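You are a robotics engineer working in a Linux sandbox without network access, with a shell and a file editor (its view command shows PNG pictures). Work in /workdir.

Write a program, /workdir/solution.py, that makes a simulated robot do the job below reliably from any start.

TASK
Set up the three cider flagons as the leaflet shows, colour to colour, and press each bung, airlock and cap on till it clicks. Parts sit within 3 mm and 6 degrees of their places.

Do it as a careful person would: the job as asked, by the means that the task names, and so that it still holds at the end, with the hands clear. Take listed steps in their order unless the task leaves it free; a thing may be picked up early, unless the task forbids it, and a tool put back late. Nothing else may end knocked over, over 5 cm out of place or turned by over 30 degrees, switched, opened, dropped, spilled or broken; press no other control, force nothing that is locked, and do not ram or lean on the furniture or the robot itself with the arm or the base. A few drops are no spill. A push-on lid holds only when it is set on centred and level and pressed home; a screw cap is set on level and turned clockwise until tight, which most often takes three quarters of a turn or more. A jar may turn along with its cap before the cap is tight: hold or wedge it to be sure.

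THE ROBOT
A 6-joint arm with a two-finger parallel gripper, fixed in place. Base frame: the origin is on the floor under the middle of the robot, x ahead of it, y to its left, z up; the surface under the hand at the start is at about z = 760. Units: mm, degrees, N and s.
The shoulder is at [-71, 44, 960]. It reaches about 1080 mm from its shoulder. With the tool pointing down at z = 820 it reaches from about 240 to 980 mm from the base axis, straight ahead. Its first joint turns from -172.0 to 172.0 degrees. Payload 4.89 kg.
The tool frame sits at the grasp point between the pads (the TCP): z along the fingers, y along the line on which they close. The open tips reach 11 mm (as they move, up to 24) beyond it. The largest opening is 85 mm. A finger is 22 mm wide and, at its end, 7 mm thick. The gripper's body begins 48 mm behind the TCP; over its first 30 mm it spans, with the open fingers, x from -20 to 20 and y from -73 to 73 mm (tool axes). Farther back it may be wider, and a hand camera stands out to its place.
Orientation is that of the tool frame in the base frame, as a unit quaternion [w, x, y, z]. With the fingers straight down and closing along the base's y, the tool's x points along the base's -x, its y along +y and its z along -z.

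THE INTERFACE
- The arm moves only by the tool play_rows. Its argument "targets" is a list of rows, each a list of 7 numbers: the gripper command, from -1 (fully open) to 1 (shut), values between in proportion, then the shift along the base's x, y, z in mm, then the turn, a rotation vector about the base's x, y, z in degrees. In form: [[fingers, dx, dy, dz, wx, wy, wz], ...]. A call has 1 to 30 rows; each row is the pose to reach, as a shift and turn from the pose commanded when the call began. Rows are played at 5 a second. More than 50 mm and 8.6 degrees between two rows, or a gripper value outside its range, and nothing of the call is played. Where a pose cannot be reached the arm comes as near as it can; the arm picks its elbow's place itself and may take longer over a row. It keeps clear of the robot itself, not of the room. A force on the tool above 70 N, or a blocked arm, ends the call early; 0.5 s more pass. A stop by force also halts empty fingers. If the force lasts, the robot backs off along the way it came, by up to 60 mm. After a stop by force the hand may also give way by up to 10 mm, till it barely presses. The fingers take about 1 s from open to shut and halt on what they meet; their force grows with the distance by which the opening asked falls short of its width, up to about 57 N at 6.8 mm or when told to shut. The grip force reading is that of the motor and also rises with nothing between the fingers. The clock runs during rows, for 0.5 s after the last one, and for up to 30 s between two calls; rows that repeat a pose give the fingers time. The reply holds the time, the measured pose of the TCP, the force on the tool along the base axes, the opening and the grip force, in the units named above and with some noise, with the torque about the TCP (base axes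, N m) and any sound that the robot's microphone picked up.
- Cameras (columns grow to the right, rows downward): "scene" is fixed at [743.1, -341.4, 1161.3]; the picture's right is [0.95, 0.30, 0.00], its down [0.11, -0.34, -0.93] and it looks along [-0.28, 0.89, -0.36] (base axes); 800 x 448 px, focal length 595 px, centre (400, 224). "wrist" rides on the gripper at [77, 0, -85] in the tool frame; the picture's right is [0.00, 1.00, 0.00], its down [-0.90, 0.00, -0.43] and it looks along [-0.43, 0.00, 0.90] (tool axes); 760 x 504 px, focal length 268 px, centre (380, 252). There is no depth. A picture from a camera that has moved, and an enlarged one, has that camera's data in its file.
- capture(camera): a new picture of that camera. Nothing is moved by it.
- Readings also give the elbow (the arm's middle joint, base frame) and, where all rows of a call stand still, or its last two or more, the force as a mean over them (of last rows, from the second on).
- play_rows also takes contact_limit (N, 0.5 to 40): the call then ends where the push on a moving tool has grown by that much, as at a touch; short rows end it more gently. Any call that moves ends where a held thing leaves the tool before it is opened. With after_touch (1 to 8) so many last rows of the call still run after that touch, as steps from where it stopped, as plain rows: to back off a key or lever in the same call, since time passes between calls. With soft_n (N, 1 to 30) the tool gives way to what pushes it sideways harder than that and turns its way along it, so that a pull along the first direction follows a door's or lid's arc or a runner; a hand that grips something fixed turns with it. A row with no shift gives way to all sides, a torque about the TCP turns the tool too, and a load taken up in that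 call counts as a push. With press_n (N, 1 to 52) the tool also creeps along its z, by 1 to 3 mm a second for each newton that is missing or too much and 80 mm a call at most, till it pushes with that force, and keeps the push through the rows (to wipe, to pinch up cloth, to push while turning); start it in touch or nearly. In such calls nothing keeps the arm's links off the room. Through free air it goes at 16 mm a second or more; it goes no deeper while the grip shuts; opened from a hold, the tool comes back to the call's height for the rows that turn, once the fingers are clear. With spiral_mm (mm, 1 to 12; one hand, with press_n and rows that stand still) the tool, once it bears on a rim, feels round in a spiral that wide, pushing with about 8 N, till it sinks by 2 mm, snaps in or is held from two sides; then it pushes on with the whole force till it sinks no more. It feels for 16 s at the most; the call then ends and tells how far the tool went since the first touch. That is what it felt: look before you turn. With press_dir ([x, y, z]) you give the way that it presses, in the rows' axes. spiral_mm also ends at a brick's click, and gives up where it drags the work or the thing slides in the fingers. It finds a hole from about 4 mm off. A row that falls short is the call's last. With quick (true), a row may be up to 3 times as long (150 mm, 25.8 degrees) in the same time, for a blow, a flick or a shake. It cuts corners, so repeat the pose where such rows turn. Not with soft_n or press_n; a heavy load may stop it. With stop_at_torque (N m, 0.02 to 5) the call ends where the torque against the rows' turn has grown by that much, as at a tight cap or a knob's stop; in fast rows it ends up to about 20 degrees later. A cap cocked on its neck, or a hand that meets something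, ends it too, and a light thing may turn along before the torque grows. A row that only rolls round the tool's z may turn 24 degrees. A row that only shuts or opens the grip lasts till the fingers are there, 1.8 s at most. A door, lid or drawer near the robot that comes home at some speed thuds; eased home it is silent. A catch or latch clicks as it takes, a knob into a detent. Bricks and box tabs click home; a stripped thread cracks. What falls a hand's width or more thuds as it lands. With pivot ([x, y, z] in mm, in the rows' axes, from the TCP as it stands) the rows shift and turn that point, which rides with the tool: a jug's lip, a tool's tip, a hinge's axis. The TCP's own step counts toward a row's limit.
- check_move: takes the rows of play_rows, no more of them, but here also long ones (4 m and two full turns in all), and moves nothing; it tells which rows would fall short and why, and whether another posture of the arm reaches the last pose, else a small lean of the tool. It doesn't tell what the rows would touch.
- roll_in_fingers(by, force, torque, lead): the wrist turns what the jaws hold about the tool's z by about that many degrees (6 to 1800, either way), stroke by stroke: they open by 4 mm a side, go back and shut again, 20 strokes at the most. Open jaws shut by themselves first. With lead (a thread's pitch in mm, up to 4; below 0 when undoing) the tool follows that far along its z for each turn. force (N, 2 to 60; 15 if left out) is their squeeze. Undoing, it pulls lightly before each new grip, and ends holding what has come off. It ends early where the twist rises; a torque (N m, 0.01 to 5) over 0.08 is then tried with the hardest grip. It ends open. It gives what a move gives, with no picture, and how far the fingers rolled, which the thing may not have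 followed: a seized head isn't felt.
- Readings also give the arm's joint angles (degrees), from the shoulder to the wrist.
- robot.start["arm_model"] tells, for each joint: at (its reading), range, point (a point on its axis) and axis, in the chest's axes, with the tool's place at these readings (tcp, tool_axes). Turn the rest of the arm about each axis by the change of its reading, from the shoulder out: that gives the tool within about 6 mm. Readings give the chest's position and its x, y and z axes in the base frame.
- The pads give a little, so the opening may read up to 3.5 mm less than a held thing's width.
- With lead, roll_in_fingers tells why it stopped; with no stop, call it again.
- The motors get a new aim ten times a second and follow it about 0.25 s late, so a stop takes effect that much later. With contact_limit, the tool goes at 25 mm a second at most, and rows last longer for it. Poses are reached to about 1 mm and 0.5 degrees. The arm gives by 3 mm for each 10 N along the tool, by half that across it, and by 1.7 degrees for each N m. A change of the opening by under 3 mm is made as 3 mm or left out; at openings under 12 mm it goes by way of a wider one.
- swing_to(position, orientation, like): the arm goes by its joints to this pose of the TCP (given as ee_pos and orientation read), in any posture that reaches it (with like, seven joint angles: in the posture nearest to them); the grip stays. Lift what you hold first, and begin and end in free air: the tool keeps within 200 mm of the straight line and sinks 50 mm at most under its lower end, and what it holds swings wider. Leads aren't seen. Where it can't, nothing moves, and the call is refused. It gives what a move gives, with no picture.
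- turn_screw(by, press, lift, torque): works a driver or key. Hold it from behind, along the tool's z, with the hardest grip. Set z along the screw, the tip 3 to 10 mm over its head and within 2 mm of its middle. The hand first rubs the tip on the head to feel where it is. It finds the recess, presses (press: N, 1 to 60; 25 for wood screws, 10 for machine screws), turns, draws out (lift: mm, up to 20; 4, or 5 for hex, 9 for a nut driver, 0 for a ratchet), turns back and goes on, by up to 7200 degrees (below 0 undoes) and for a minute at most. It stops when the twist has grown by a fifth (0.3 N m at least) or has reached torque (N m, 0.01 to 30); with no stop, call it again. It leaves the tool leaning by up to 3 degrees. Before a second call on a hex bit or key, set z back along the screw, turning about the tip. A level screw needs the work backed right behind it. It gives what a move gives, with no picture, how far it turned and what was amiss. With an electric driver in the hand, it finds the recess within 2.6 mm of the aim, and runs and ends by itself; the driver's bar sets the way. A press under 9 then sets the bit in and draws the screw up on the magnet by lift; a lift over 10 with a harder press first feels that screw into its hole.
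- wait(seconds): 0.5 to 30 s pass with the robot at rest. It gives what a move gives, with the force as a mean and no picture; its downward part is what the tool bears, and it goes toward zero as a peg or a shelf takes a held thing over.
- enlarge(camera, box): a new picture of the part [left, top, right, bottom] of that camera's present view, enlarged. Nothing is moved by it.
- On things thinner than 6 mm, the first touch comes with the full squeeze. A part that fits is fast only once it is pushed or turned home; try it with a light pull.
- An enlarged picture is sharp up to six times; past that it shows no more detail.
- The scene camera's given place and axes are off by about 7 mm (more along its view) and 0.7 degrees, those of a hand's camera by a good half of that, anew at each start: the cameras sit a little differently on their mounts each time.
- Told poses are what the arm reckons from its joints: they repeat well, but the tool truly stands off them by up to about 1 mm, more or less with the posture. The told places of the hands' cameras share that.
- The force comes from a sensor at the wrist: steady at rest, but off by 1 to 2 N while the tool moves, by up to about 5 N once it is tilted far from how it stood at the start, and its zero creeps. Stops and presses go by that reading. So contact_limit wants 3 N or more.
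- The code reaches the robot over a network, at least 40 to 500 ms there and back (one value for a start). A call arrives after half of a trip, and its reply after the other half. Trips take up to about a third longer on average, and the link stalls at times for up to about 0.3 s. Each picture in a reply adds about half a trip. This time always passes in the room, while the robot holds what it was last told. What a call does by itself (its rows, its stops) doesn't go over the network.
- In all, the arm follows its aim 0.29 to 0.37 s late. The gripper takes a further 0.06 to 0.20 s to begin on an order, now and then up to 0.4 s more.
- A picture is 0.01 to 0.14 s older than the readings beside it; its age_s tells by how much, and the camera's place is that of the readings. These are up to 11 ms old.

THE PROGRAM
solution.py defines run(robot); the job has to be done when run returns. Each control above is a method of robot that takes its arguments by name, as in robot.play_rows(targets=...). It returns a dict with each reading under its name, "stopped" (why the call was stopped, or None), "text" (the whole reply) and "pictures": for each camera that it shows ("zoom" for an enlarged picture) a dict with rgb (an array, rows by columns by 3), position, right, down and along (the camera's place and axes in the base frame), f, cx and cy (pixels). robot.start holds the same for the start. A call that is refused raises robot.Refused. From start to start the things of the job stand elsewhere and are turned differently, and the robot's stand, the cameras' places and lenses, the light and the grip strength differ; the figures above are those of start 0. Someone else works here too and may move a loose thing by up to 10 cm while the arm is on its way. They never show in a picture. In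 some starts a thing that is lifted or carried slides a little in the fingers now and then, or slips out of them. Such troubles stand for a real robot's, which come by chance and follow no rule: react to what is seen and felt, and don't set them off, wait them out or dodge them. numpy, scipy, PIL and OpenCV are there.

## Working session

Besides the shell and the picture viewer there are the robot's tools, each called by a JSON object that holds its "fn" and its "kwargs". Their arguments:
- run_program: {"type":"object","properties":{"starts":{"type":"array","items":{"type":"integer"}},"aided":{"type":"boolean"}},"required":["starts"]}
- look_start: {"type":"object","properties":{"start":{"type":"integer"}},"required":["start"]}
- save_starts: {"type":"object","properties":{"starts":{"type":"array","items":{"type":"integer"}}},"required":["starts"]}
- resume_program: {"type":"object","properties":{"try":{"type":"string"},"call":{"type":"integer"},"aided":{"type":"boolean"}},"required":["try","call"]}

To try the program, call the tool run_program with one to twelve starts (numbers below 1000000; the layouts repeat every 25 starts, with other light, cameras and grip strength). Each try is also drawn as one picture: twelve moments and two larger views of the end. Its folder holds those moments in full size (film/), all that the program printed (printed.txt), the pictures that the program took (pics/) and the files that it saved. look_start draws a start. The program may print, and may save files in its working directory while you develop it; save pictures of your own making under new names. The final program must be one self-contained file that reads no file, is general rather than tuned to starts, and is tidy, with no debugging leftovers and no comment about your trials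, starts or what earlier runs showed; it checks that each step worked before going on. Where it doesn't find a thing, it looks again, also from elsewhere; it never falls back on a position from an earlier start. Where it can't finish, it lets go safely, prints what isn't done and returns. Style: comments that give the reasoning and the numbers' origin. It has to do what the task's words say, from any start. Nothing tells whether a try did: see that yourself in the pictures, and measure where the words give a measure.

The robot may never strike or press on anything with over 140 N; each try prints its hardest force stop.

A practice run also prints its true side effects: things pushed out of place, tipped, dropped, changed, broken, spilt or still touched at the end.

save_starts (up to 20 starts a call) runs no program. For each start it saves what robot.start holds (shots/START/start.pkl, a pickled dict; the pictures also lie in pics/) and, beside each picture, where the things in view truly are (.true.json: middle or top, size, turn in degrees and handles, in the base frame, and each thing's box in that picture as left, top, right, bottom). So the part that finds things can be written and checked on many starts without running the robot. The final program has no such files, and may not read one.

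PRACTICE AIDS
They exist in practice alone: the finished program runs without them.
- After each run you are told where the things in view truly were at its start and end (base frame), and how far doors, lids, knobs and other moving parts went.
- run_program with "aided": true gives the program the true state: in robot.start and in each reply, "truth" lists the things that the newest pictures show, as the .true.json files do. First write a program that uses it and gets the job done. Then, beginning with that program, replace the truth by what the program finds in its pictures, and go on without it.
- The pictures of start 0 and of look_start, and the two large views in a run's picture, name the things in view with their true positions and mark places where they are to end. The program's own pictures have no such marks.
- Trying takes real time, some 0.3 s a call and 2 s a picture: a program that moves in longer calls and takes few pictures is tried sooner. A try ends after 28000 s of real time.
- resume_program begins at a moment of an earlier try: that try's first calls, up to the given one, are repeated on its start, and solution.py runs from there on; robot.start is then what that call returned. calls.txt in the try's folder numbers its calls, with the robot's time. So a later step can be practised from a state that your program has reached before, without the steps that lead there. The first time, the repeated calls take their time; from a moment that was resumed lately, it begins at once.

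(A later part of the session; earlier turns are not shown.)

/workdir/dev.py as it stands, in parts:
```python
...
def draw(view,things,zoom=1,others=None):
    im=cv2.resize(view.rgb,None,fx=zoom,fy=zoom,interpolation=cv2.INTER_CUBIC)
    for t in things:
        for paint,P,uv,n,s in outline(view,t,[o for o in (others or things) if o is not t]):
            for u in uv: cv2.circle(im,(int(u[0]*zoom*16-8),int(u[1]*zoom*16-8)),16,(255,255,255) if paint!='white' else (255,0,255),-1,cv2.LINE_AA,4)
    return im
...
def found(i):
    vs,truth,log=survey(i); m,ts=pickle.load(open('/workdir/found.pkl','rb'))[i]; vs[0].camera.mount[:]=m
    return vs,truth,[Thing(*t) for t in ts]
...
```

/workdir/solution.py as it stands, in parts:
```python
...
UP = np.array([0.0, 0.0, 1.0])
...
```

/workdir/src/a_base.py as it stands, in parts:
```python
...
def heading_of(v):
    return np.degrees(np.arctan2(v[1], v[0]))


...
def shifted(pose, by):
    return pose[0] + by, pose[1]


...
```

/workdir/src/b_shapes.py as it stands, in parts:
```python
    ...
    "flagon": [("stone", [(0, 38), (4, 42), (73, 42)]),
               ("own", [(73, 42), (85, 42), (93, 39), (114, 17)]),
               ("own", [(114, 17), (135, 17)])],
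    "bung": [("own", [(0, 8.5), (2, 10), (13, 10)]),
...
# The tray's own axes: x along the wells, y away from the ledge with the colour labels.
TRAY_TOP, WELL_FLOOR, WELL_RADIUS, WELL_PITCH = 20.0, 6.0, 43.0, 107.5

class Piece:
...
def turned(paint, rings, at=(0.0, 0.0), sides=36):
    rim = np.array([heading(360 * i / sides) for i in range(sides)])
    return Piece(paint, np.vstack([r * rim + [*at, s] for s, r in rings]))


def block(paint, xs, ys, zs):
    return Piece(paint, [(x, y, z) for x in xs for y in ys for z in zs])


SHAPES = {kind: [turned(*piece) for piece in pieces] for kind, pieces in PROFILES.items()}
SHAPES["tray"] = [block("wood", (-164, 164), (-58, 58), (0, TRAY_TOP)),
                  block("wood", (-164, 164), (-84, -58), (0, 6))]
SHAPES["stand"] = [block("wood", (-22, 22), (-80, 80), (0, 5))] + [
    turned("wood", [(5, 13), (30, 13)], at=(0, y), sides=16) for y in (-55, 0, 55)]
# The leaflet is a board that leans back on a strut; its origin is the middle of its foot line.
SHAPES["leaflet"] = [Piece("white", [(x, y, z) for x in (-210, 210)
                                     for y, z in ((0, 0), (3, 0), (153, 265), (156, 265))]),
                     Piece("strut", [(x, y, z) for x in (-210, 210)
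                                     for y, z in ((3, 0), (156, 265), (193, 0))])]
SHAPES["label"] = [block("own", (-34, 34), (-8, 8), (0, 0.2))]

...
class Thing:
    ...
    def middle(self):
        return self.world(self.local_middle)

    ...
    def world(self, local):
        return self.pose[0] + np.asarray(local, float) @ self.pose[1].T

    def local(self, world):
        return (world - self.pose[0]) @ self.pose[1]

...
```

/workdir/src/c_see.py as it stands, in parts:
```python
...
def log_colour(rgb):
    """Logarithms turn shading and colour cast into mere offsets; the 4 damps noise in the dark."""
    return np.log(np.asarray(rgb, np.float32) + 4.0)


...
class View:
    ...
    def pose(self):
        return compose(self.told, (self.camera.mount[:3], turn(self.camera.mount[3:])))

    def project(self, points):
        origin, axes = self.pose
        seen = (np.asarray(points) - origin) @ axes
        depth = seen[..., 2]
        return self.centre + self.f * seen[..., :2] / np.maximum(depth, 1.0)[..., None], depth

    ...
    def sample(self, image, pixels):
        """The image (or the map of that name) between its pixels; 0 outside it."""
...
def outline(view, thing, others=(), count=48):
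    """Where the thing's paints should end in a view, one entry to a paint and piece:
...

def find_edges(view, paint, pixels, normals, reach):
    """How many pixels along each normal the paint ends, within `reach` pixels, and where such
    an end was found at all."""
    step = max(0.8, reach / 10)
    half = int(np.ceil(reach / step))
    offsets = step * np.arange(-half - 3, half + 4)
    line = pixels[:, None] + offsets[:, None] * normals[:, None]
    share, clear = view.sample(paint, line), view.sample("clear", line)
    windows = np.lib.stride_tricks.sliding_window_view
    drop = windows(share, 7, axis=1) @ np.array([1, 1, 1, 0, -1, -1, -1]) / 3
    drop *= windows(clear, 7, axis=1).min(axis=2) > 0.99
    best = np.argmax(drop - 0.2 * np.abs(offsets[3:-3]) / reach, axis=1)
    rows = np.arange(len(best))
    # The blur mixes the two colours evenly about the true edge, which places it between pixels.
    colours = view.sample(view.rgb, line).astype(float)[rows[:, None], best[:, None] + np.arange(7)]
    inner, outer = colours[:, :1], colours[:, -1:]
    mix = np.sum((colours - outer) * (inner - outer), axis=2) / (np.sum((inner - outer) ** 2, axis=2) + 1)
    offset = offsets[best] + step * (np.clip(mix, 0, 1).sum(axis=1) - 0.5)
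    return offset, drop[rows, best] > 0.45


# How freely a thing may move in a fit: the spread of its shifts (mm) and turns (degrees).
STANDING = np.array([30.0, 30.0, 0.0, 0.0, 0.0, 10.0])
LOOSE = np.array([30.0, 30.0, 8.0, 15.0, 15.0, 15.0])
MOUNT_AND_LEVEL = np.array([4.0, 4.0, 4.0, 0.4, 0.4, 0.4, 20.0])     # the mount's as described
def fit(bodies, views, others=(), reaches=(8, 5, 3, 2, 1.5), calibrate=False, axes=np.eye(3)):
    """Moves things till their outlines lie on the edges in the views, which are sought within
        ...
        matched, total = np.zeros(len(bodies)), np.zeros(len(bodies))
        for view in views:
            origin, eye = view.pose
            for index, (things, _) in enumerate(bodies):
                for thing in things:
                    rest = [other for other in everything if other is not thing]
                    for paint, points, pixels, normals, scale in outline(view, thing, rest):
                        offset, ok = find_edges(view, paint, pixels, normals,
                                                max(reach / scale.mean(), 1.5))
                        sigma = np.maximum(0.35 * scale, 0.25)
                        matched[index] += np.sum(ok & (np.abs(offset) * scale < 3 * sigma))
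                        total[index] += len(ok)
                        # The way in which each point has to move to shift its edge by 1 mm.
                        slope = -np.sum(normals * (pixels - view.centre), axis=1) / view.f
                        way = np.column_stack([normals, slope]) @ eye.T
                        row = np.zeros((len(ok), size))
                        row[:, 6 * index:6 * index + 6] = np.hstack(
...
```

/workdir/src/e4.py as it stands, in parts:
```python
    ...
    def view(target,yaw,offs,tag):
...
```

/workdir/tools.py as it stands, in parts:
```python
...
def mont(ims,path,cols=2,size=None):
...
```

View /workdir/v/a.png

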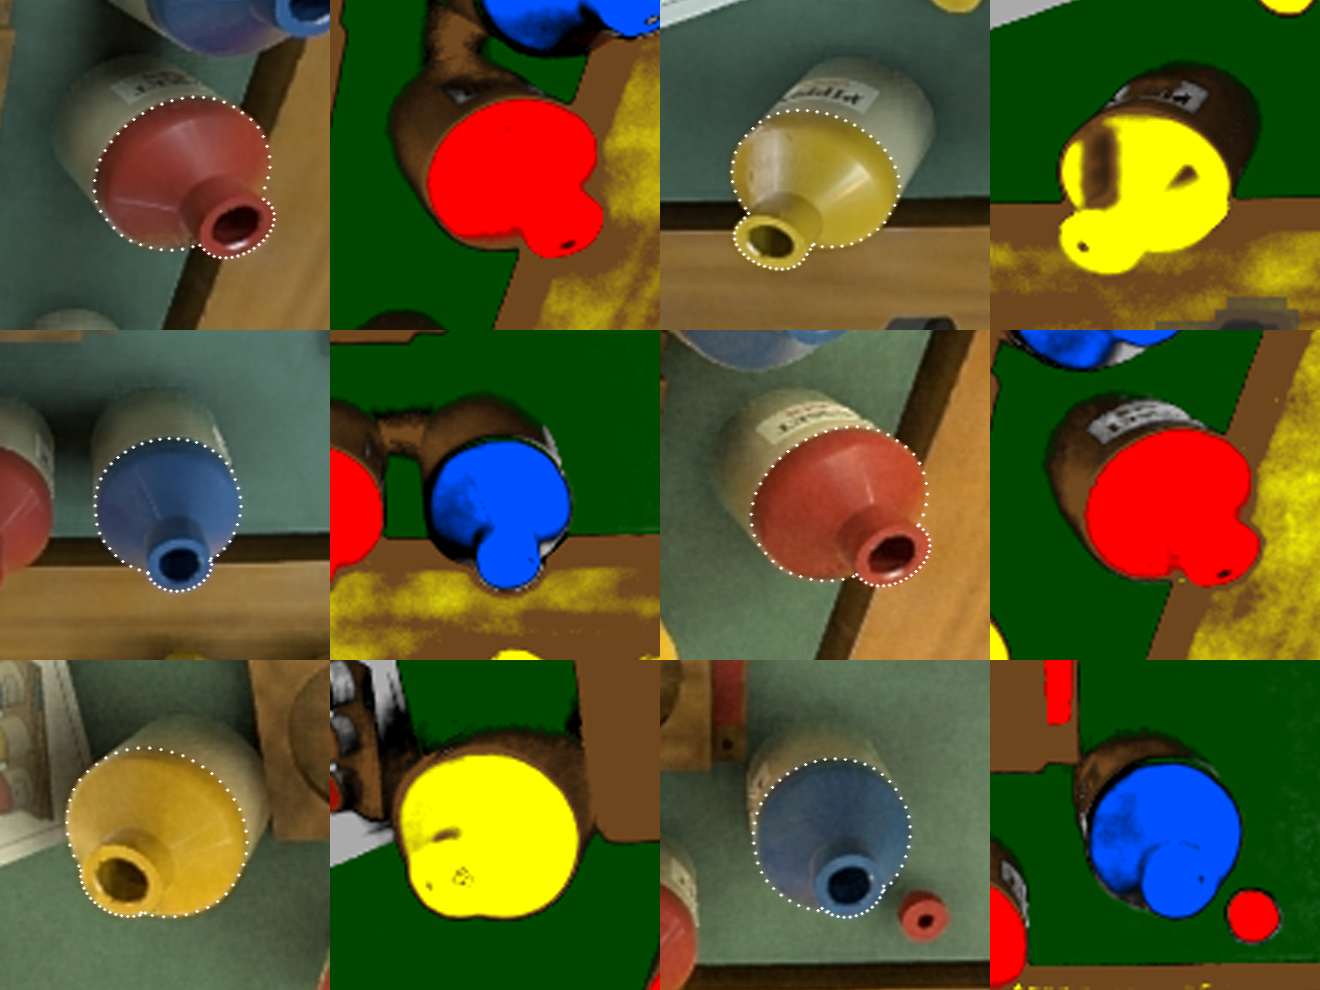

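```bash
cd /workdir; python - <<'E'
s=open('src/c_see.py').read()
a=s.index('def find_edges'); b=s.index('# How freely a thing')
s=s[:a]+'''def find_edges(view, paint, pixels, normals, reach, fade):
    """How many pixels along each normal the paint ends, within `reach` pixels, and where such an
    end was found at all. Gloss mirrors the room near an outline, so the paint may fade `fade`
    pixels early; the edge itself is where the colour changes most."""
    step = max(0.8, reach / 10)
    half, back = int(np.ceil(reach / step)), int(fade / step)
    offsets = step * np.arange(-half - 3 - back, half + 4)
    line = pixels[:, None] + offsets[:, None] * normals[:, None]
    share, colours = view.sample(paint, line), view.sample(view.rgb, line).astype(float)

    def windows(values, length):
        return np.lib.stride_tricks.sliding_window_view(values, length, axis=1)

    inside = windows(share, back + 2).max(axis=2)[:, :2 * half + 1]
    outside = windows(share[:, back + 5:], 2).mean(axis=2)
    logs = windows(log_colour(colours[:, back:]), 7)
    change = logs @ np.array([0.2, 0.4, 0.4, 0, -0.4, -0.4, -0.2])
    change = np.linalg.norm(change - 0.6 * change.mean(axis=2, keepdims=True), axis=2)
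    strength = change * inside * (1 - 0.8 * outside)
    strength *= windows(view.sample("clear", line[:, back:]), 7).min(axis=2) > 0.99
    offsets = offsets[back + 3:-3]
    best = np.argmax(strength * (1 - 0.4 * np.abs(offsets) / reach), axis=1)
    rows = np.arange(len(best))
    # The blur mixes the two colours evenly about the true edge, which places it between pixels.
    colours = colours[rows[:, None], back + best[:, None] + np.arange(7)]
    inner, outer = colours[:, :1], colours[:, -1:]
    mix = np.sum((colours - outer) * (inner - outer), axis=2) / (np.sum((inner - outer) ** 2, axis=2) + 1)
    offset = offsets[best] + step * (np.clip(mix, 0, 1).sum(axis=1) - 3.5)
    return offset, (strength[rows, best] > 0.08) & ((inside - outside)[rows, best] > 0.25)


def fade_of(thing):
    """How far inside its outline a thing's colour shows for sure: glaze mirrors more than plastic."""
    return 5.0 if thing.kind == "flagon" else 2.0


'''+s[b:]
s=s.replace('''                                                max(reach / scale.mean(), 1.5))''','''                                                max(reach / scale.mean(), 1.5),
                                                fade_of(thing) / scale.mean())''')
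open('src/c_see.py','w').write(s)
E
cat > dims.py <<'E'
# alternate pose fits (level fixed at 740) and coordinate descent on the dimensions
import dev
from dev import *
import multiprocessing as mp
cv2.setNumThreads(1)
dev.MOUNT_AND_LEVEL[6]=0
P=dict(tx=164,ty=58,ly=-84,lx=164,lz=6,la=34,lb=8,lc=-71,pitch=107.5,  lw=210,ld=153,lh=265,lz0=0,
       f0=73,f1=85,f2=93,fr2=39,f3=114,fr3=17,fn=17, sx=22,sy=80,sh=5,ss=55,sr=13, a1=22,ar1=10,a2=27,a3=34,ar=16,ast=4.5, br=15.5,cr=20)
grp=dict(tray='tx ty ly lx lz',label='la lb lc pitch lz',leaflet='lw ld lh lz0',flagon='f0 f1 f2 fr2 f3 fr3 fn',stand='sx sy sh ss sr',airlock='a2 a3 ar ast',bung='br',cap='cr')
def build(k,p):
    globals().update(p)
    if k=='tray': return [block("wood",(-tx,tx),(-ty,ty),(0,20)),block("wood",(-lx,lx),(ly,-ty),(0,lz))]
    if k=='label': return [block("own",(-la,la),(-lb,lb),(0,.2))]
    if k=='leaflet': return [Piece("white",[(x,y,z) for x in(-lw,lw) for y,z in((0,lz0),(3,lz0),(ld,lh),(ld+3,lh))])]
    if k=='flagon': return [turned("stone",[(0,38),(4,42),(f0,42)]),turned("own",[(f0,42),(f1,42),(f2,fr2),(f3,fr3)]),turned("own",[(f3,fn),(135,fn)])]
    if k=='stand': return [block("wood",(-sx,sx),(-sy,sy),(0,sh))]+[turned("wood",[(sh,sr),(30,sr)],at=(0,y),sides=16) for y in(-ss,0,ss)]
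    if k=='airlock': return [turned("own",[(0,3),(3,ast),(a1,ast)]),turned("own",[(a1,ar1),(a2,ar),(a3,ar)]),turned("clear",[(a3,16),(70,16)])]
    if k=='bung': return [turned("own",[(0,8.5),(2,10),(13,10)]),turned("own",[(13,br),(26,br)])]
    if k=='cap': return [turned("own",[(0,cr),(12,cr),(13,cr-1)])]
D=[]
for i in (1,3,5,8,10,12,14,15,20,24):
    vs,truth,ts=found(i); dz=740-ts[0].pose[0][2]
    for t in ts:
        t.pose=shifted(t.pose,UP*dz)
        if t.kind in('flagon','bung','cap'): t.pose=(np.array([*t.middle[:2],740.]),np.eye(3))
    D.append((vs[-4:],ts))
def apply(p,kinds):
    for k in kinds:
        pcs=build(k,p)
        for vs,ts in D:
            for j,t in enumerate(ts):
                if t.kind==k:
                    t.pieces=pcs
                    if k=='label': t.pose=(ts[0].world([(j-2)*p['pitch'],p['lc'],p['lz']]),ts[0].pose[1])
def cost(kinds):
    c=[]
    for vs,ts in D:
        for t in ts:
            if t.kind in kinds:
                for v in vs:
                    for paint,_,px,n,s in outline(v,t,[o for o in ts if o is not t]):
                        o,ok=find_edges(v,paint,px,n,4/s.mean(),fade_of(t)/s.mean()); c.append((o*s)[ok])
    c=np.concatenate(c); return np.mean(np.log1p((c/.8)**2)),np.median(c)
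for rnd in range(3):
    for vs,ts in D:
        fit([(ts[:4],STANDING)]+[([t],LOOSE/2 if t.kind=='airlock' else STANDING) for t in ts[4:]],vs,reaches=(5,3,2),calibrate=True)
    for k,names in grp.items():
        for n in names.split():
            h=[1.,.6,.4][rnd]*(2 if k in('leaflet',) else 1); cs=[]
            for d in(-h,0,h): apply({**P,n:P[n]+d},[k]); cs.append(cost([k])[0])
            cv=cs[0]+cs[2]-2*cs[1]; d=h*np.clip((cs[0]-cs[2])/(2*cv),-2,2) if cv>0 else h*np.sign(cs[0]-cs[2])
            P[n]+=d; apply(P,[k])
        print(rnd,k,np.round(cost([k]),3),{n:round(float(P[n]),1) for n in names.split()},flush=True)
print(np.array([vs[0].camera.mount for vs,_ in D]).mean(0),np.array([vs[0].camera.mount for vs,_ in D]).std(0))
E
time OMP_NUM_THREADS=1 python dims.py | tail -17
```

```text
1 tray [ 0.93 -0.45] {'tx': 165.1, 'ty': 56.8, 'ly': -82.4, 'lx': 165.3, 'lz': 4.4}
1 label [0.47 0.03] {'la': 34.1, 'lb': 8.4, 'lc': -70.8, 'pitch': 108.5, 'lz': 5.6}
1 leaflet [ 0.75 -0.3 ] {'lw': 210.4, 'ld': 152.5, 'lh': 264.9, 'lz0': 5.9}
1 flagon [ 0.38 -0.05] {'f0': 73.0, 'f1': 84.8, 'f2': 91.3, 'fr2': 39.1, 'f3': 115.1, 'fr3': 17.3, 'fn': 17.3}
1 stand [ 0.37 -0.04] {'sx': 20.7, 'sy': 79.9, 'sh': 7.1, 'ss': 55.0, 'sr': 13.0}
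1 airlock [ 0.38 -0.05] {'a2': 27.3, 'a3': 33.6, 'ar': 16.0, 'ast': 4.4}
1 bung [ 0.4  -0.06] {'br': 15.5}
1 cap [ 0.42 -0.1 ] {'cr': 19.8}
2 tray [ 0.67 -0.27] {'tx': 165.1, 'ty': 56.8, 'ly': -81.6, 'lx': 165.3, 'lz': 5.2}
2 label [0.47 0.06] {'la': 34.1, 'lb': 8.5, 'lc': -70.7, 'pitch': 108.3, 'lz': 5.7}
2 leaflet [ 0.47 -0.15] {'lw': 210.3, 'ld': 152.2, 'lh': 264.9, 'lz0': 6.3}
2 flagon [ 0.38 -0.05] {'f0': 73.0, 'f1': 85.1, 'f2': 91.3, 'fr2': 39.1, 'f3': 115.2, 'fr3': 16.9, 'fn': 17.3}
2 stand [ 0.37 -0.03] {'sx': 20.6, 'sy': 79.9, 'sh': 7.2, 'ss': 55.1, 'sr': 13.0}
2 airlock [ 0.39 -0.04] {'a2': 26.9, 'a3': 33.5, 'ar': 15.9, 'ast': 4.3}
2 bung [ 0.4  -0.07] {'br': 15.5}
2 cap [ 0.42 -0.11] {'cr': 19.8}
[ 0.17  0.56  0.5  -0.12  0.08 -0.05] [2.23 2.45 3.74 0.23 0.17 0.22]
real	1m9.079s
user	1m8.602s
sys	0m0.451s
```

```bash
cd /workdir; ls src
python - <<'E'
s=open('src/b_shapes.py').read()
s=s.replace('''[(73, 42), (85, 42), (93, 39), (114, 17)]''','''[(73, 42), (85, 42), (91.3, 39), (115, 17)]''').replace("[(114, 17), (135, 17)]","[(115, 17), (135, 17)]")
s=s.replace("20.0, 6.0, 43.0, 107.5","20.0, 6.0, 43.0, 108.0")
s=s.replace('''block("wood", (-164, 164), (-58, 58), (0, TRAY_TOP))''','''block("wood", (-165, 165), (-57, 57), (0, TRAY_TOP))''').replace('''block("wood", (-164, 164), (-84, -58), (0, 6))''','''block("wood", (-165, 165), (-82, -57), (0, 6))''')
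s=s.replace('''block("wood", (-22, 22), (-80, 80), (0, 5))''','''block("wood", (-21, 21), (-80, 80), (0, 7))''').replace("[(5, 13), (30, 13)]","[(7, 13), (30, 13)]")
s=s.replace("((0, 0), (3, 0), (153, 265), (156, 265))","((0, 6), (3, 0), (152, 265), (156, 263))").replace("((3, 0), (156, 265), (193, 0))","((3, 0), (156, 263), (193, 0))")
s=s.replace("(-34, 34), (-8, 8)","(-34, 34), (-8.5, 8.5)")
open('src/b_shapes.py','w').write(s)
E
cat > t2.py <<'E'
# mean rectified picture of the tray's top over many layouts, to measure the wells
import dev
from dev import *
dev.MOUNT_AND_LEVEL[6]=0
acc={20:[],6:[]}
xs,ys=np.meshgrid(np.arange(-180,180.1,.25),np.arange(-95,70.1,.25))
for i in (3,4,5,7,8,11,12,13,14,18,19,20,21,22):
    vs,truth,ts=found(i); dz=740-ts[0].pose[0][2]
    for j,t in enumerate(ts):
        t.pose=shifted(t.pose,UP*dz)
        if t.kind in('flagon','bung','cap'): t.pose=(np.array([*t.middle[:2],740.]),np.eye(3))
        if t.kind=='label': t.pose=(ts[0].world([(j-2)*108,-70.5,6]),ts[0].pose[1])
    fit([(ts[:4],STANDING)]+[([t],LOOSE/2 if t.kind=='airlock' else STANDING) for t in ts[4:]],vs,reaches=(5,3,2,2),calibrate=True)
    for z in acc:
        for v in (vs[-4],vs[-1]):
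            acc[z].append(v.sample(v.rgb,v.project(ts[0].world(np.dstack([xs,ys,0*xs+z])))[0]))
ims=[]
for k in (0,1):
    im=np.uint8(np.clip(np.median(acc[20][k::2],0)*1.8,0,255))
    for x in(-108,0,108):
        for a in range(0,360,10): cv2.circle(im,(int((x+43*np.cos(np.radians(a))+180)*4),int((43*np.sin(np.radians(a))+95)*4)),1,(0,255,255),-1)
    for x in range(-165,166,10):
        for y in(-57,57): cv2.circle(im,(int((x+180)*4),int((y+95)*4)),1,(0,255,255),-1)
    for y in range(-57,58,6):
        for x in(-165,165): cv2.circle(im,(int((x+180)*4),int((y+95)*4)),1,(0,255,255),-1)
    ims.append(im)
mont(ims,'v/a.png',1)
E
python t2.py
```

```text
a_base.py
b_shapes.py
c_see.py
d_find.py
e1.py
e2.py
e3.py
e4.py
xlib.py
```

View /workdir/v/a.png

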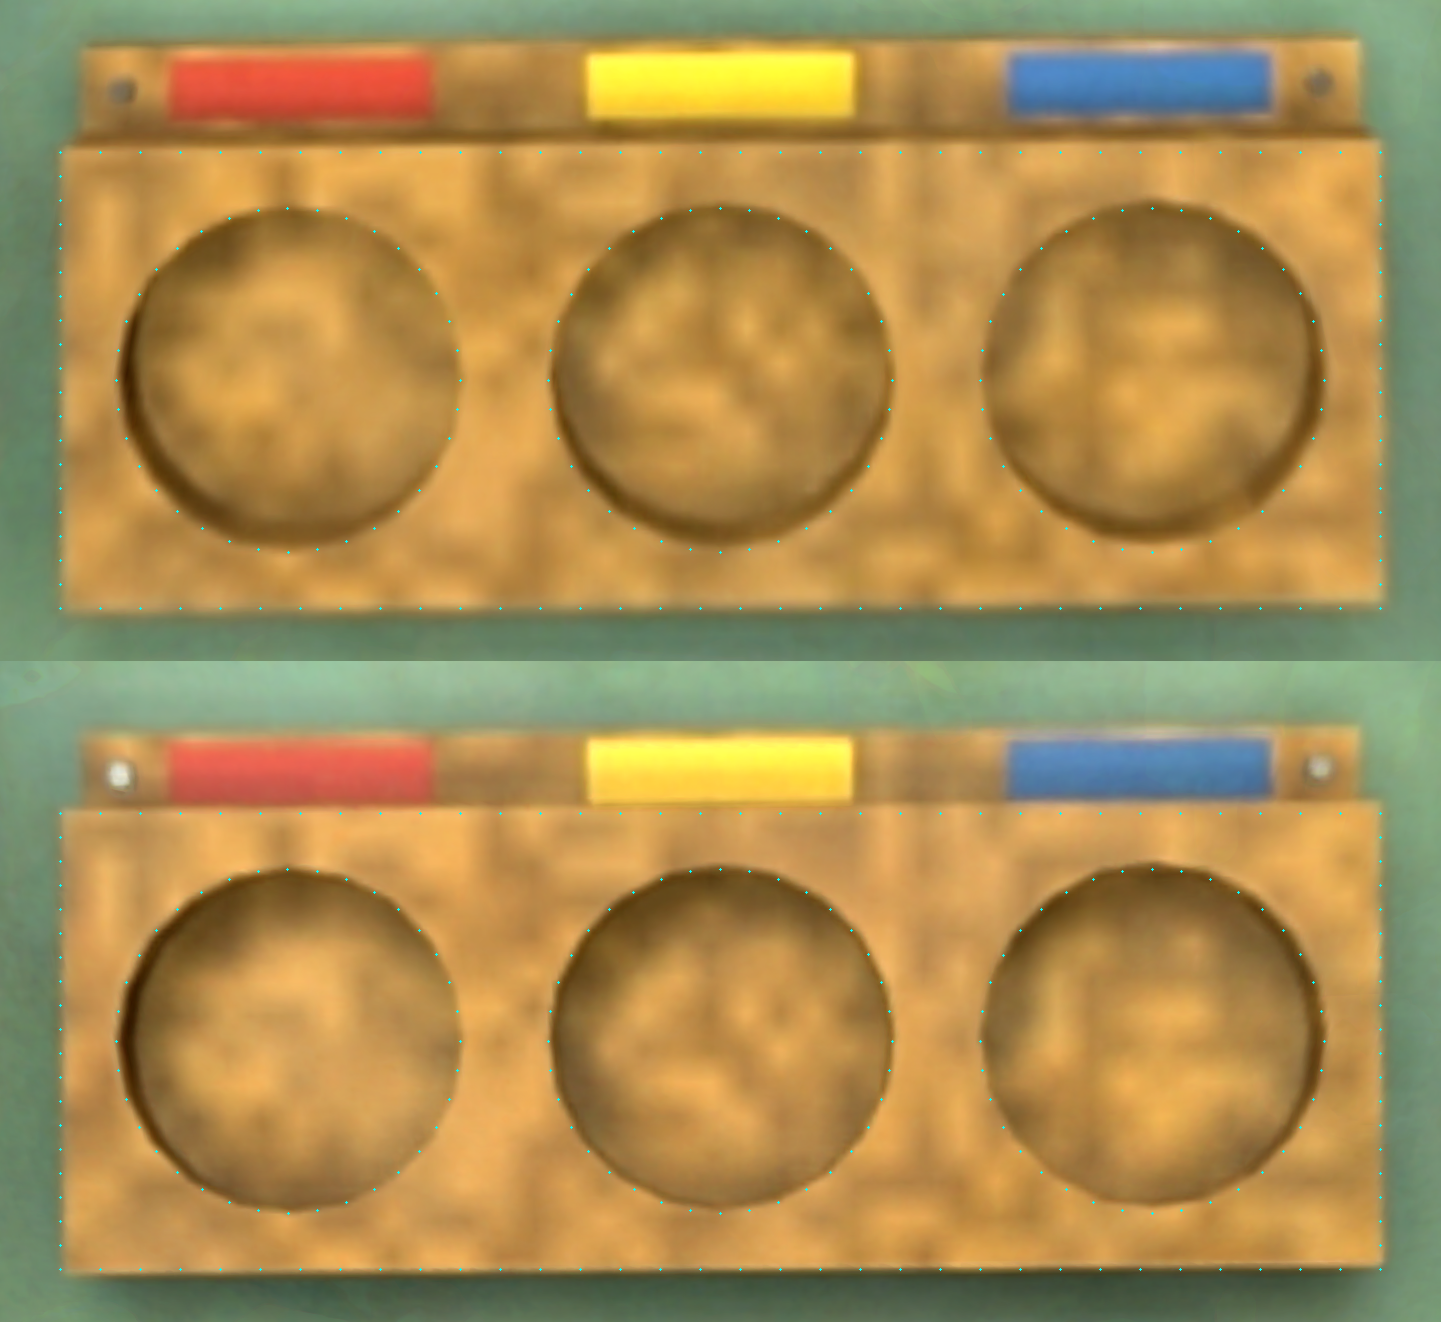

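```bash
cd /workdir; sed -i 's/(-165, 165), (-57, 57)/(-165, 165), (-58, 58)/; s/(-82, -57)/(-82, -58)/' src/b_shapes.py
sed -i 's/-70.5,6/-70,6/; s/for y in(-57,57)/for y in(-58,58)/' t2.py
python - <<'E'
s=open('/workdir/t2.py').read()
s=s.replace("    fit([(ts[:4]","    y0=heading_of(ts[0].pose[1][:,0])\n    q=fit([(ts[:4]").replace("    for z in acc:","    print(i,'%.2f %.2f'%(y0,heading_of(ts[0].pose[1][:,0])),q[0][0].round(2),vs[0].camera.mount,[t['yaw'] for t in truth if 'stand' in t['name']])\n    for z in acc:")
open('/workdir/t2.py','w').write(s)
E
python t2.py
```

```text
3 -44.55 -44.41 0.87 [3.02 0.99 6.66 0.21 0.08 0.02] [-45.0]
4 -44.74 -44.77 0.86 [-3.86  5.71 -3.34  0.37  0.25 -0.08] [-45.0]
5 -44.64 -44.59 0.87 [-1.42  1.82 -2.1  -0.1   0.32  0.2 ] [-45.0]
7 -89.91 -89.81 0.84 [ 3.36 -0.9  -3.58 -0.05  0.27  0.27] [-90.0]
8 -44.78 -44.62 0.9 [ 0.34  1.75 -2.48 -0.07  0.32  0.2 ] [-45.0]
11 -44.65 -44.59 0.87 [ 0.41  3.4   0.61 -0.34 -0.38  0.16] [-45.0]
12 -44.56 -44.49 0.88 [-2.52  3.42 -1.85 -0.21 -0.15 -0.24] [-45.0]
13 -44.48 -44.49 0.87 [-2.09  2.86 -2.49 -0.18  0.27  0.1 ] [-45.0]
14 -179.61 -179.68 0.87 [ 0.9  -1.87  3.72  0.42  0.3   0.1 ] [180.0]
18 -44.51 -44.47 0.87 [ 2.76  0.95  5.37  0.09 -0.24  0.45] [-45.0]
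19 -44.73 -44.44 0.89 [-2.98  5.59 -6.22  0.34 -0.   -0.04] [-45.0]
20 -44.82 -44.58 0.88 [-2.17  3.93 -0.08 -0.44  0.01 -0.28] [-45.0]
21 -44.53 -44.57 0.88 [-2.83 -4.19 -4.07  0.09 -0.31  0.19] [-45.0]
22 -44.62 -44.67 0.88 [ 0.26  0.15 -8.59 -0.29 -0.31  0.41] [-45.0]
```

View /workdir/v/a.png

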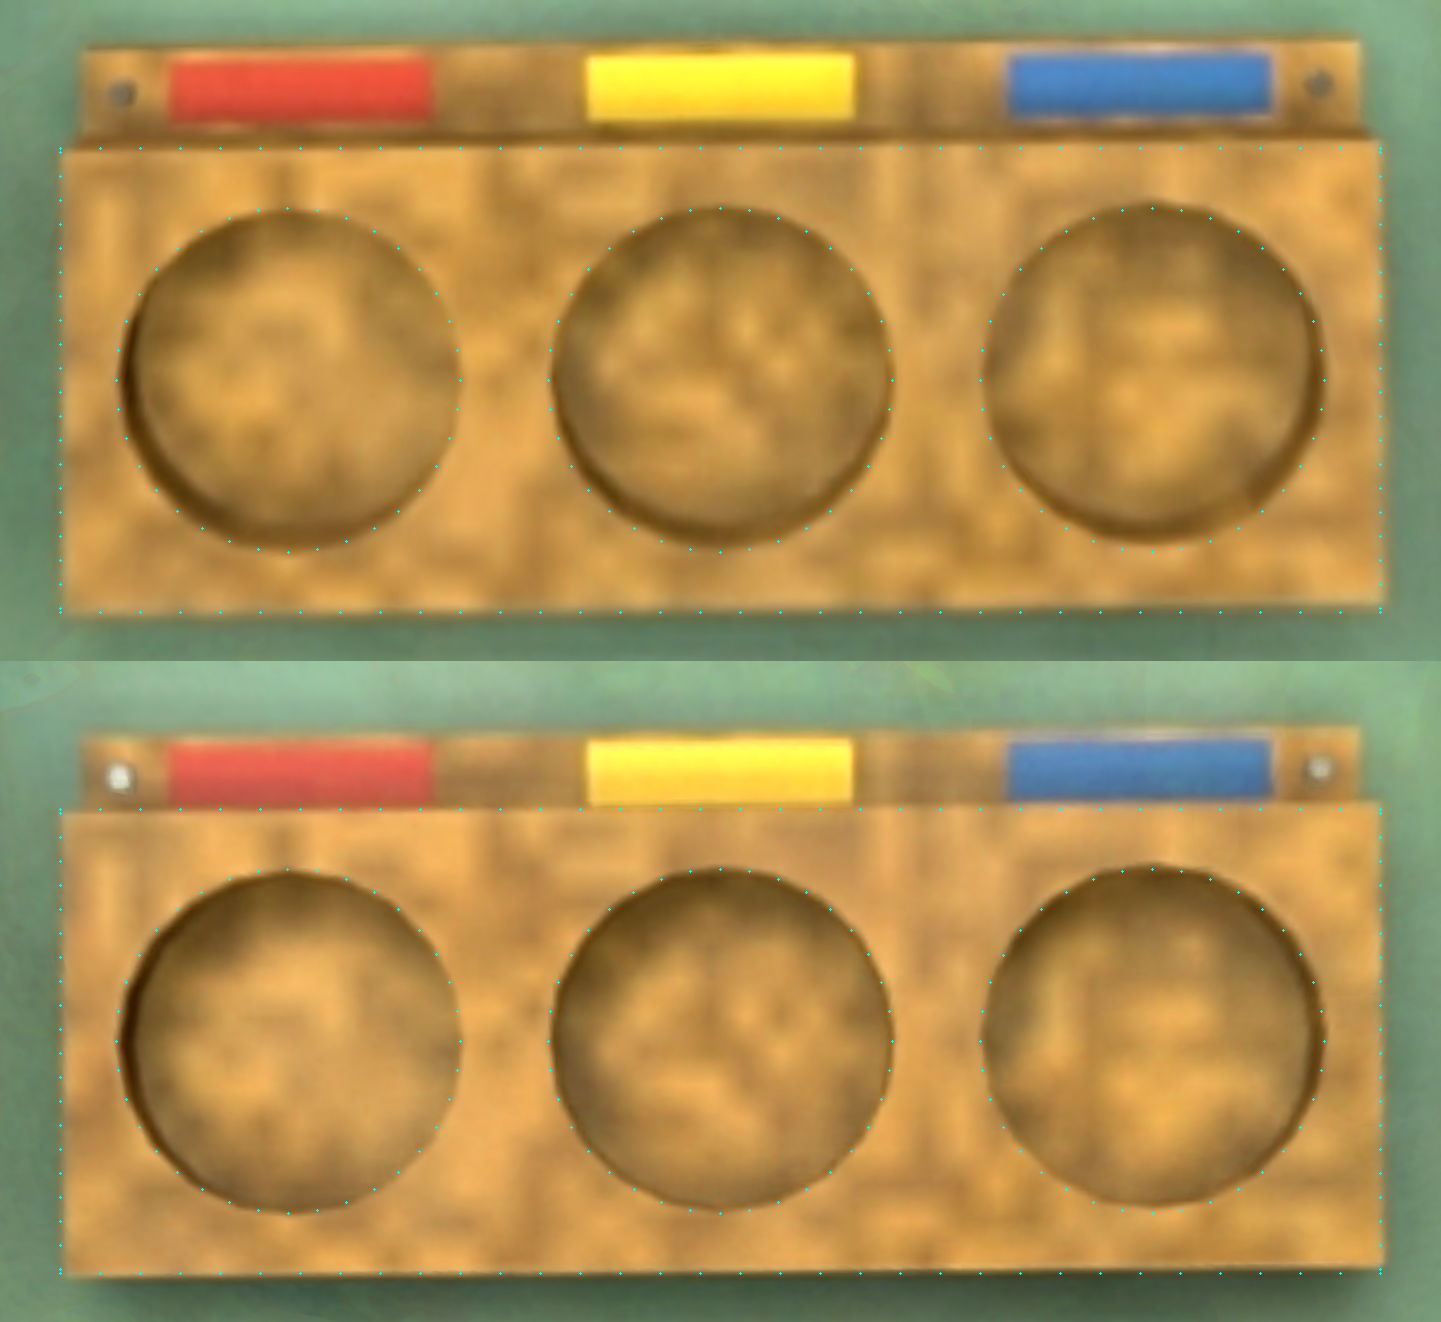

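```bash
cd /workdir; cat > t3.py <<'E'
import dev
from dev import *
dev.MOUNT_AND_LEVEL[6]=0
vs,truth,ts=found(13); dz=740-ts[0].pose[0][2]
for j,t in enumerate(ts):
    t.pose=shifted(t.pose,UP*dz)
    if t.kind=='label': t.pose=(ts[0].world([(j-2)*108,-70,6]),ts[0].pose[1])
for r in range(3):
    fit([(ts[:4],STANDING)],vs,reaches=(3,3),calibrate=True); print(heading_of(ts[0].pose[1][:,0]))
for v in (vs[-4],vs[-1]):
  for t in ts[:4]:
    for paint,P,px,n,s in outline(v,t,[o for o in ts if o is not t]):
        o,ok=find_edges(v,paint,px,n,3/s.mean(),2/s.mean()); L=ts[0].local(P)
        if t.kind=='tray': print(t,' '.join('%d,%d:%.1f'%(l[0],l[1],x) for l,x in zip(L[ok][::2],(o*s)[ok][::2])))
        else: print(t,[(k,np.round(np.mean((o*s)[ok&m]),2),(ok&m).sum()) for k,m in (('front',L[:,1]<-78),('back',L[:,1]>-62))])
E
python t3.py 2>&1 | sed 's/np.float64//g; s/np.int64//g'
```

```text
numpy/_core/fromnumeric.py:3860: RuntimeWarning: Mean of empty slice.
  return _methods._mean(a, axis=axis, dtype=dtype,
numpy/_core/_methods.py:144: RuntimeWarning: invalid value encountered in scalar divide
  ret = ret.dtype.type(ret / rcount)
-44.50723556384588
-44.498618371829586
-44.49878428079377
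tray -165,-48:-0.3 -164,-9:-0.6 -165,29:-0.8 -154,58:0.4 -115,57:0.1 -76,58:-0.2 -36,57:-0.1 2,58:-0.6 42,58:-0.2 81,58:-1.1 120,58:-1.2 160,58:-1.1 164,-14:1.0 164,-53:0.1
tray -164,-74:-0.5 165,-70:0.3 150,-82:-0.2 120,-82:-1.4 91,-82:-2.2 61,-82:-1.5 31,-82:-1.4 2,-82:-2.4 -27,-82:-2.8 -56,-82:-3.4 -86,-82:-3.6 -115,-82:-3.8 -145,-81:-3.0
red label [('front', (0.2), (19)), ('back', (0.64), (19))]
yellow label [('front', (0.37), (19)), ('back', (0.5), (19))]
blue label [('front', (-0.36), (19)), ('back', (-0.13), (19))]
tray 164,49:1.1 164,0:-0.2 165,-34:0.2 -164,-47:-0.2 -164,-13:-0.3 -165,20:-0.5 -164,53:-0.8 -133,58:1.4 -97,58:0.9 -60,58:0.4 -24,58:-0.2 11,58:-0.5 47,58:-0.9 83,58:-1.6 119,58:-1.9 155,57:-2.6
tray 165,-64:-0.1 153,-82:0.1 48,-81:-0.5 18,-82:-1.9 -11,-82:-1.7 -41,-82:-1.3 -71,-82:-1.8 -101,-81:-2.5 -131,-82:-2.8 -161,-81:-2.7
red label [('front', (0.02), (19)), ('back', (nan), (0))]
yellow label [('front', (0.41), (19)), ('back', (nan), (0))]
blue label [('front', (-0.51), (19)), ('back', (nan), (0))]
```

```bash
cd /workdir; cat >> t3.py <<'E'
ims=[]
for v in (vs[-4],vs[-1]):
    uv=np.int32(v.project(ts[0].middle)[0]); z=6
    im=draw(v,ts[:4],z); ims.append(im[(uv[1]-55)*z:(uv[1]+55)*z,(uv[0]-125)*z:(uv[0]+125)*z])
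mont(ims,'v/a.png',1)
E
python t3.py >/dev/null 2>&1
```

```text
(no output)
```

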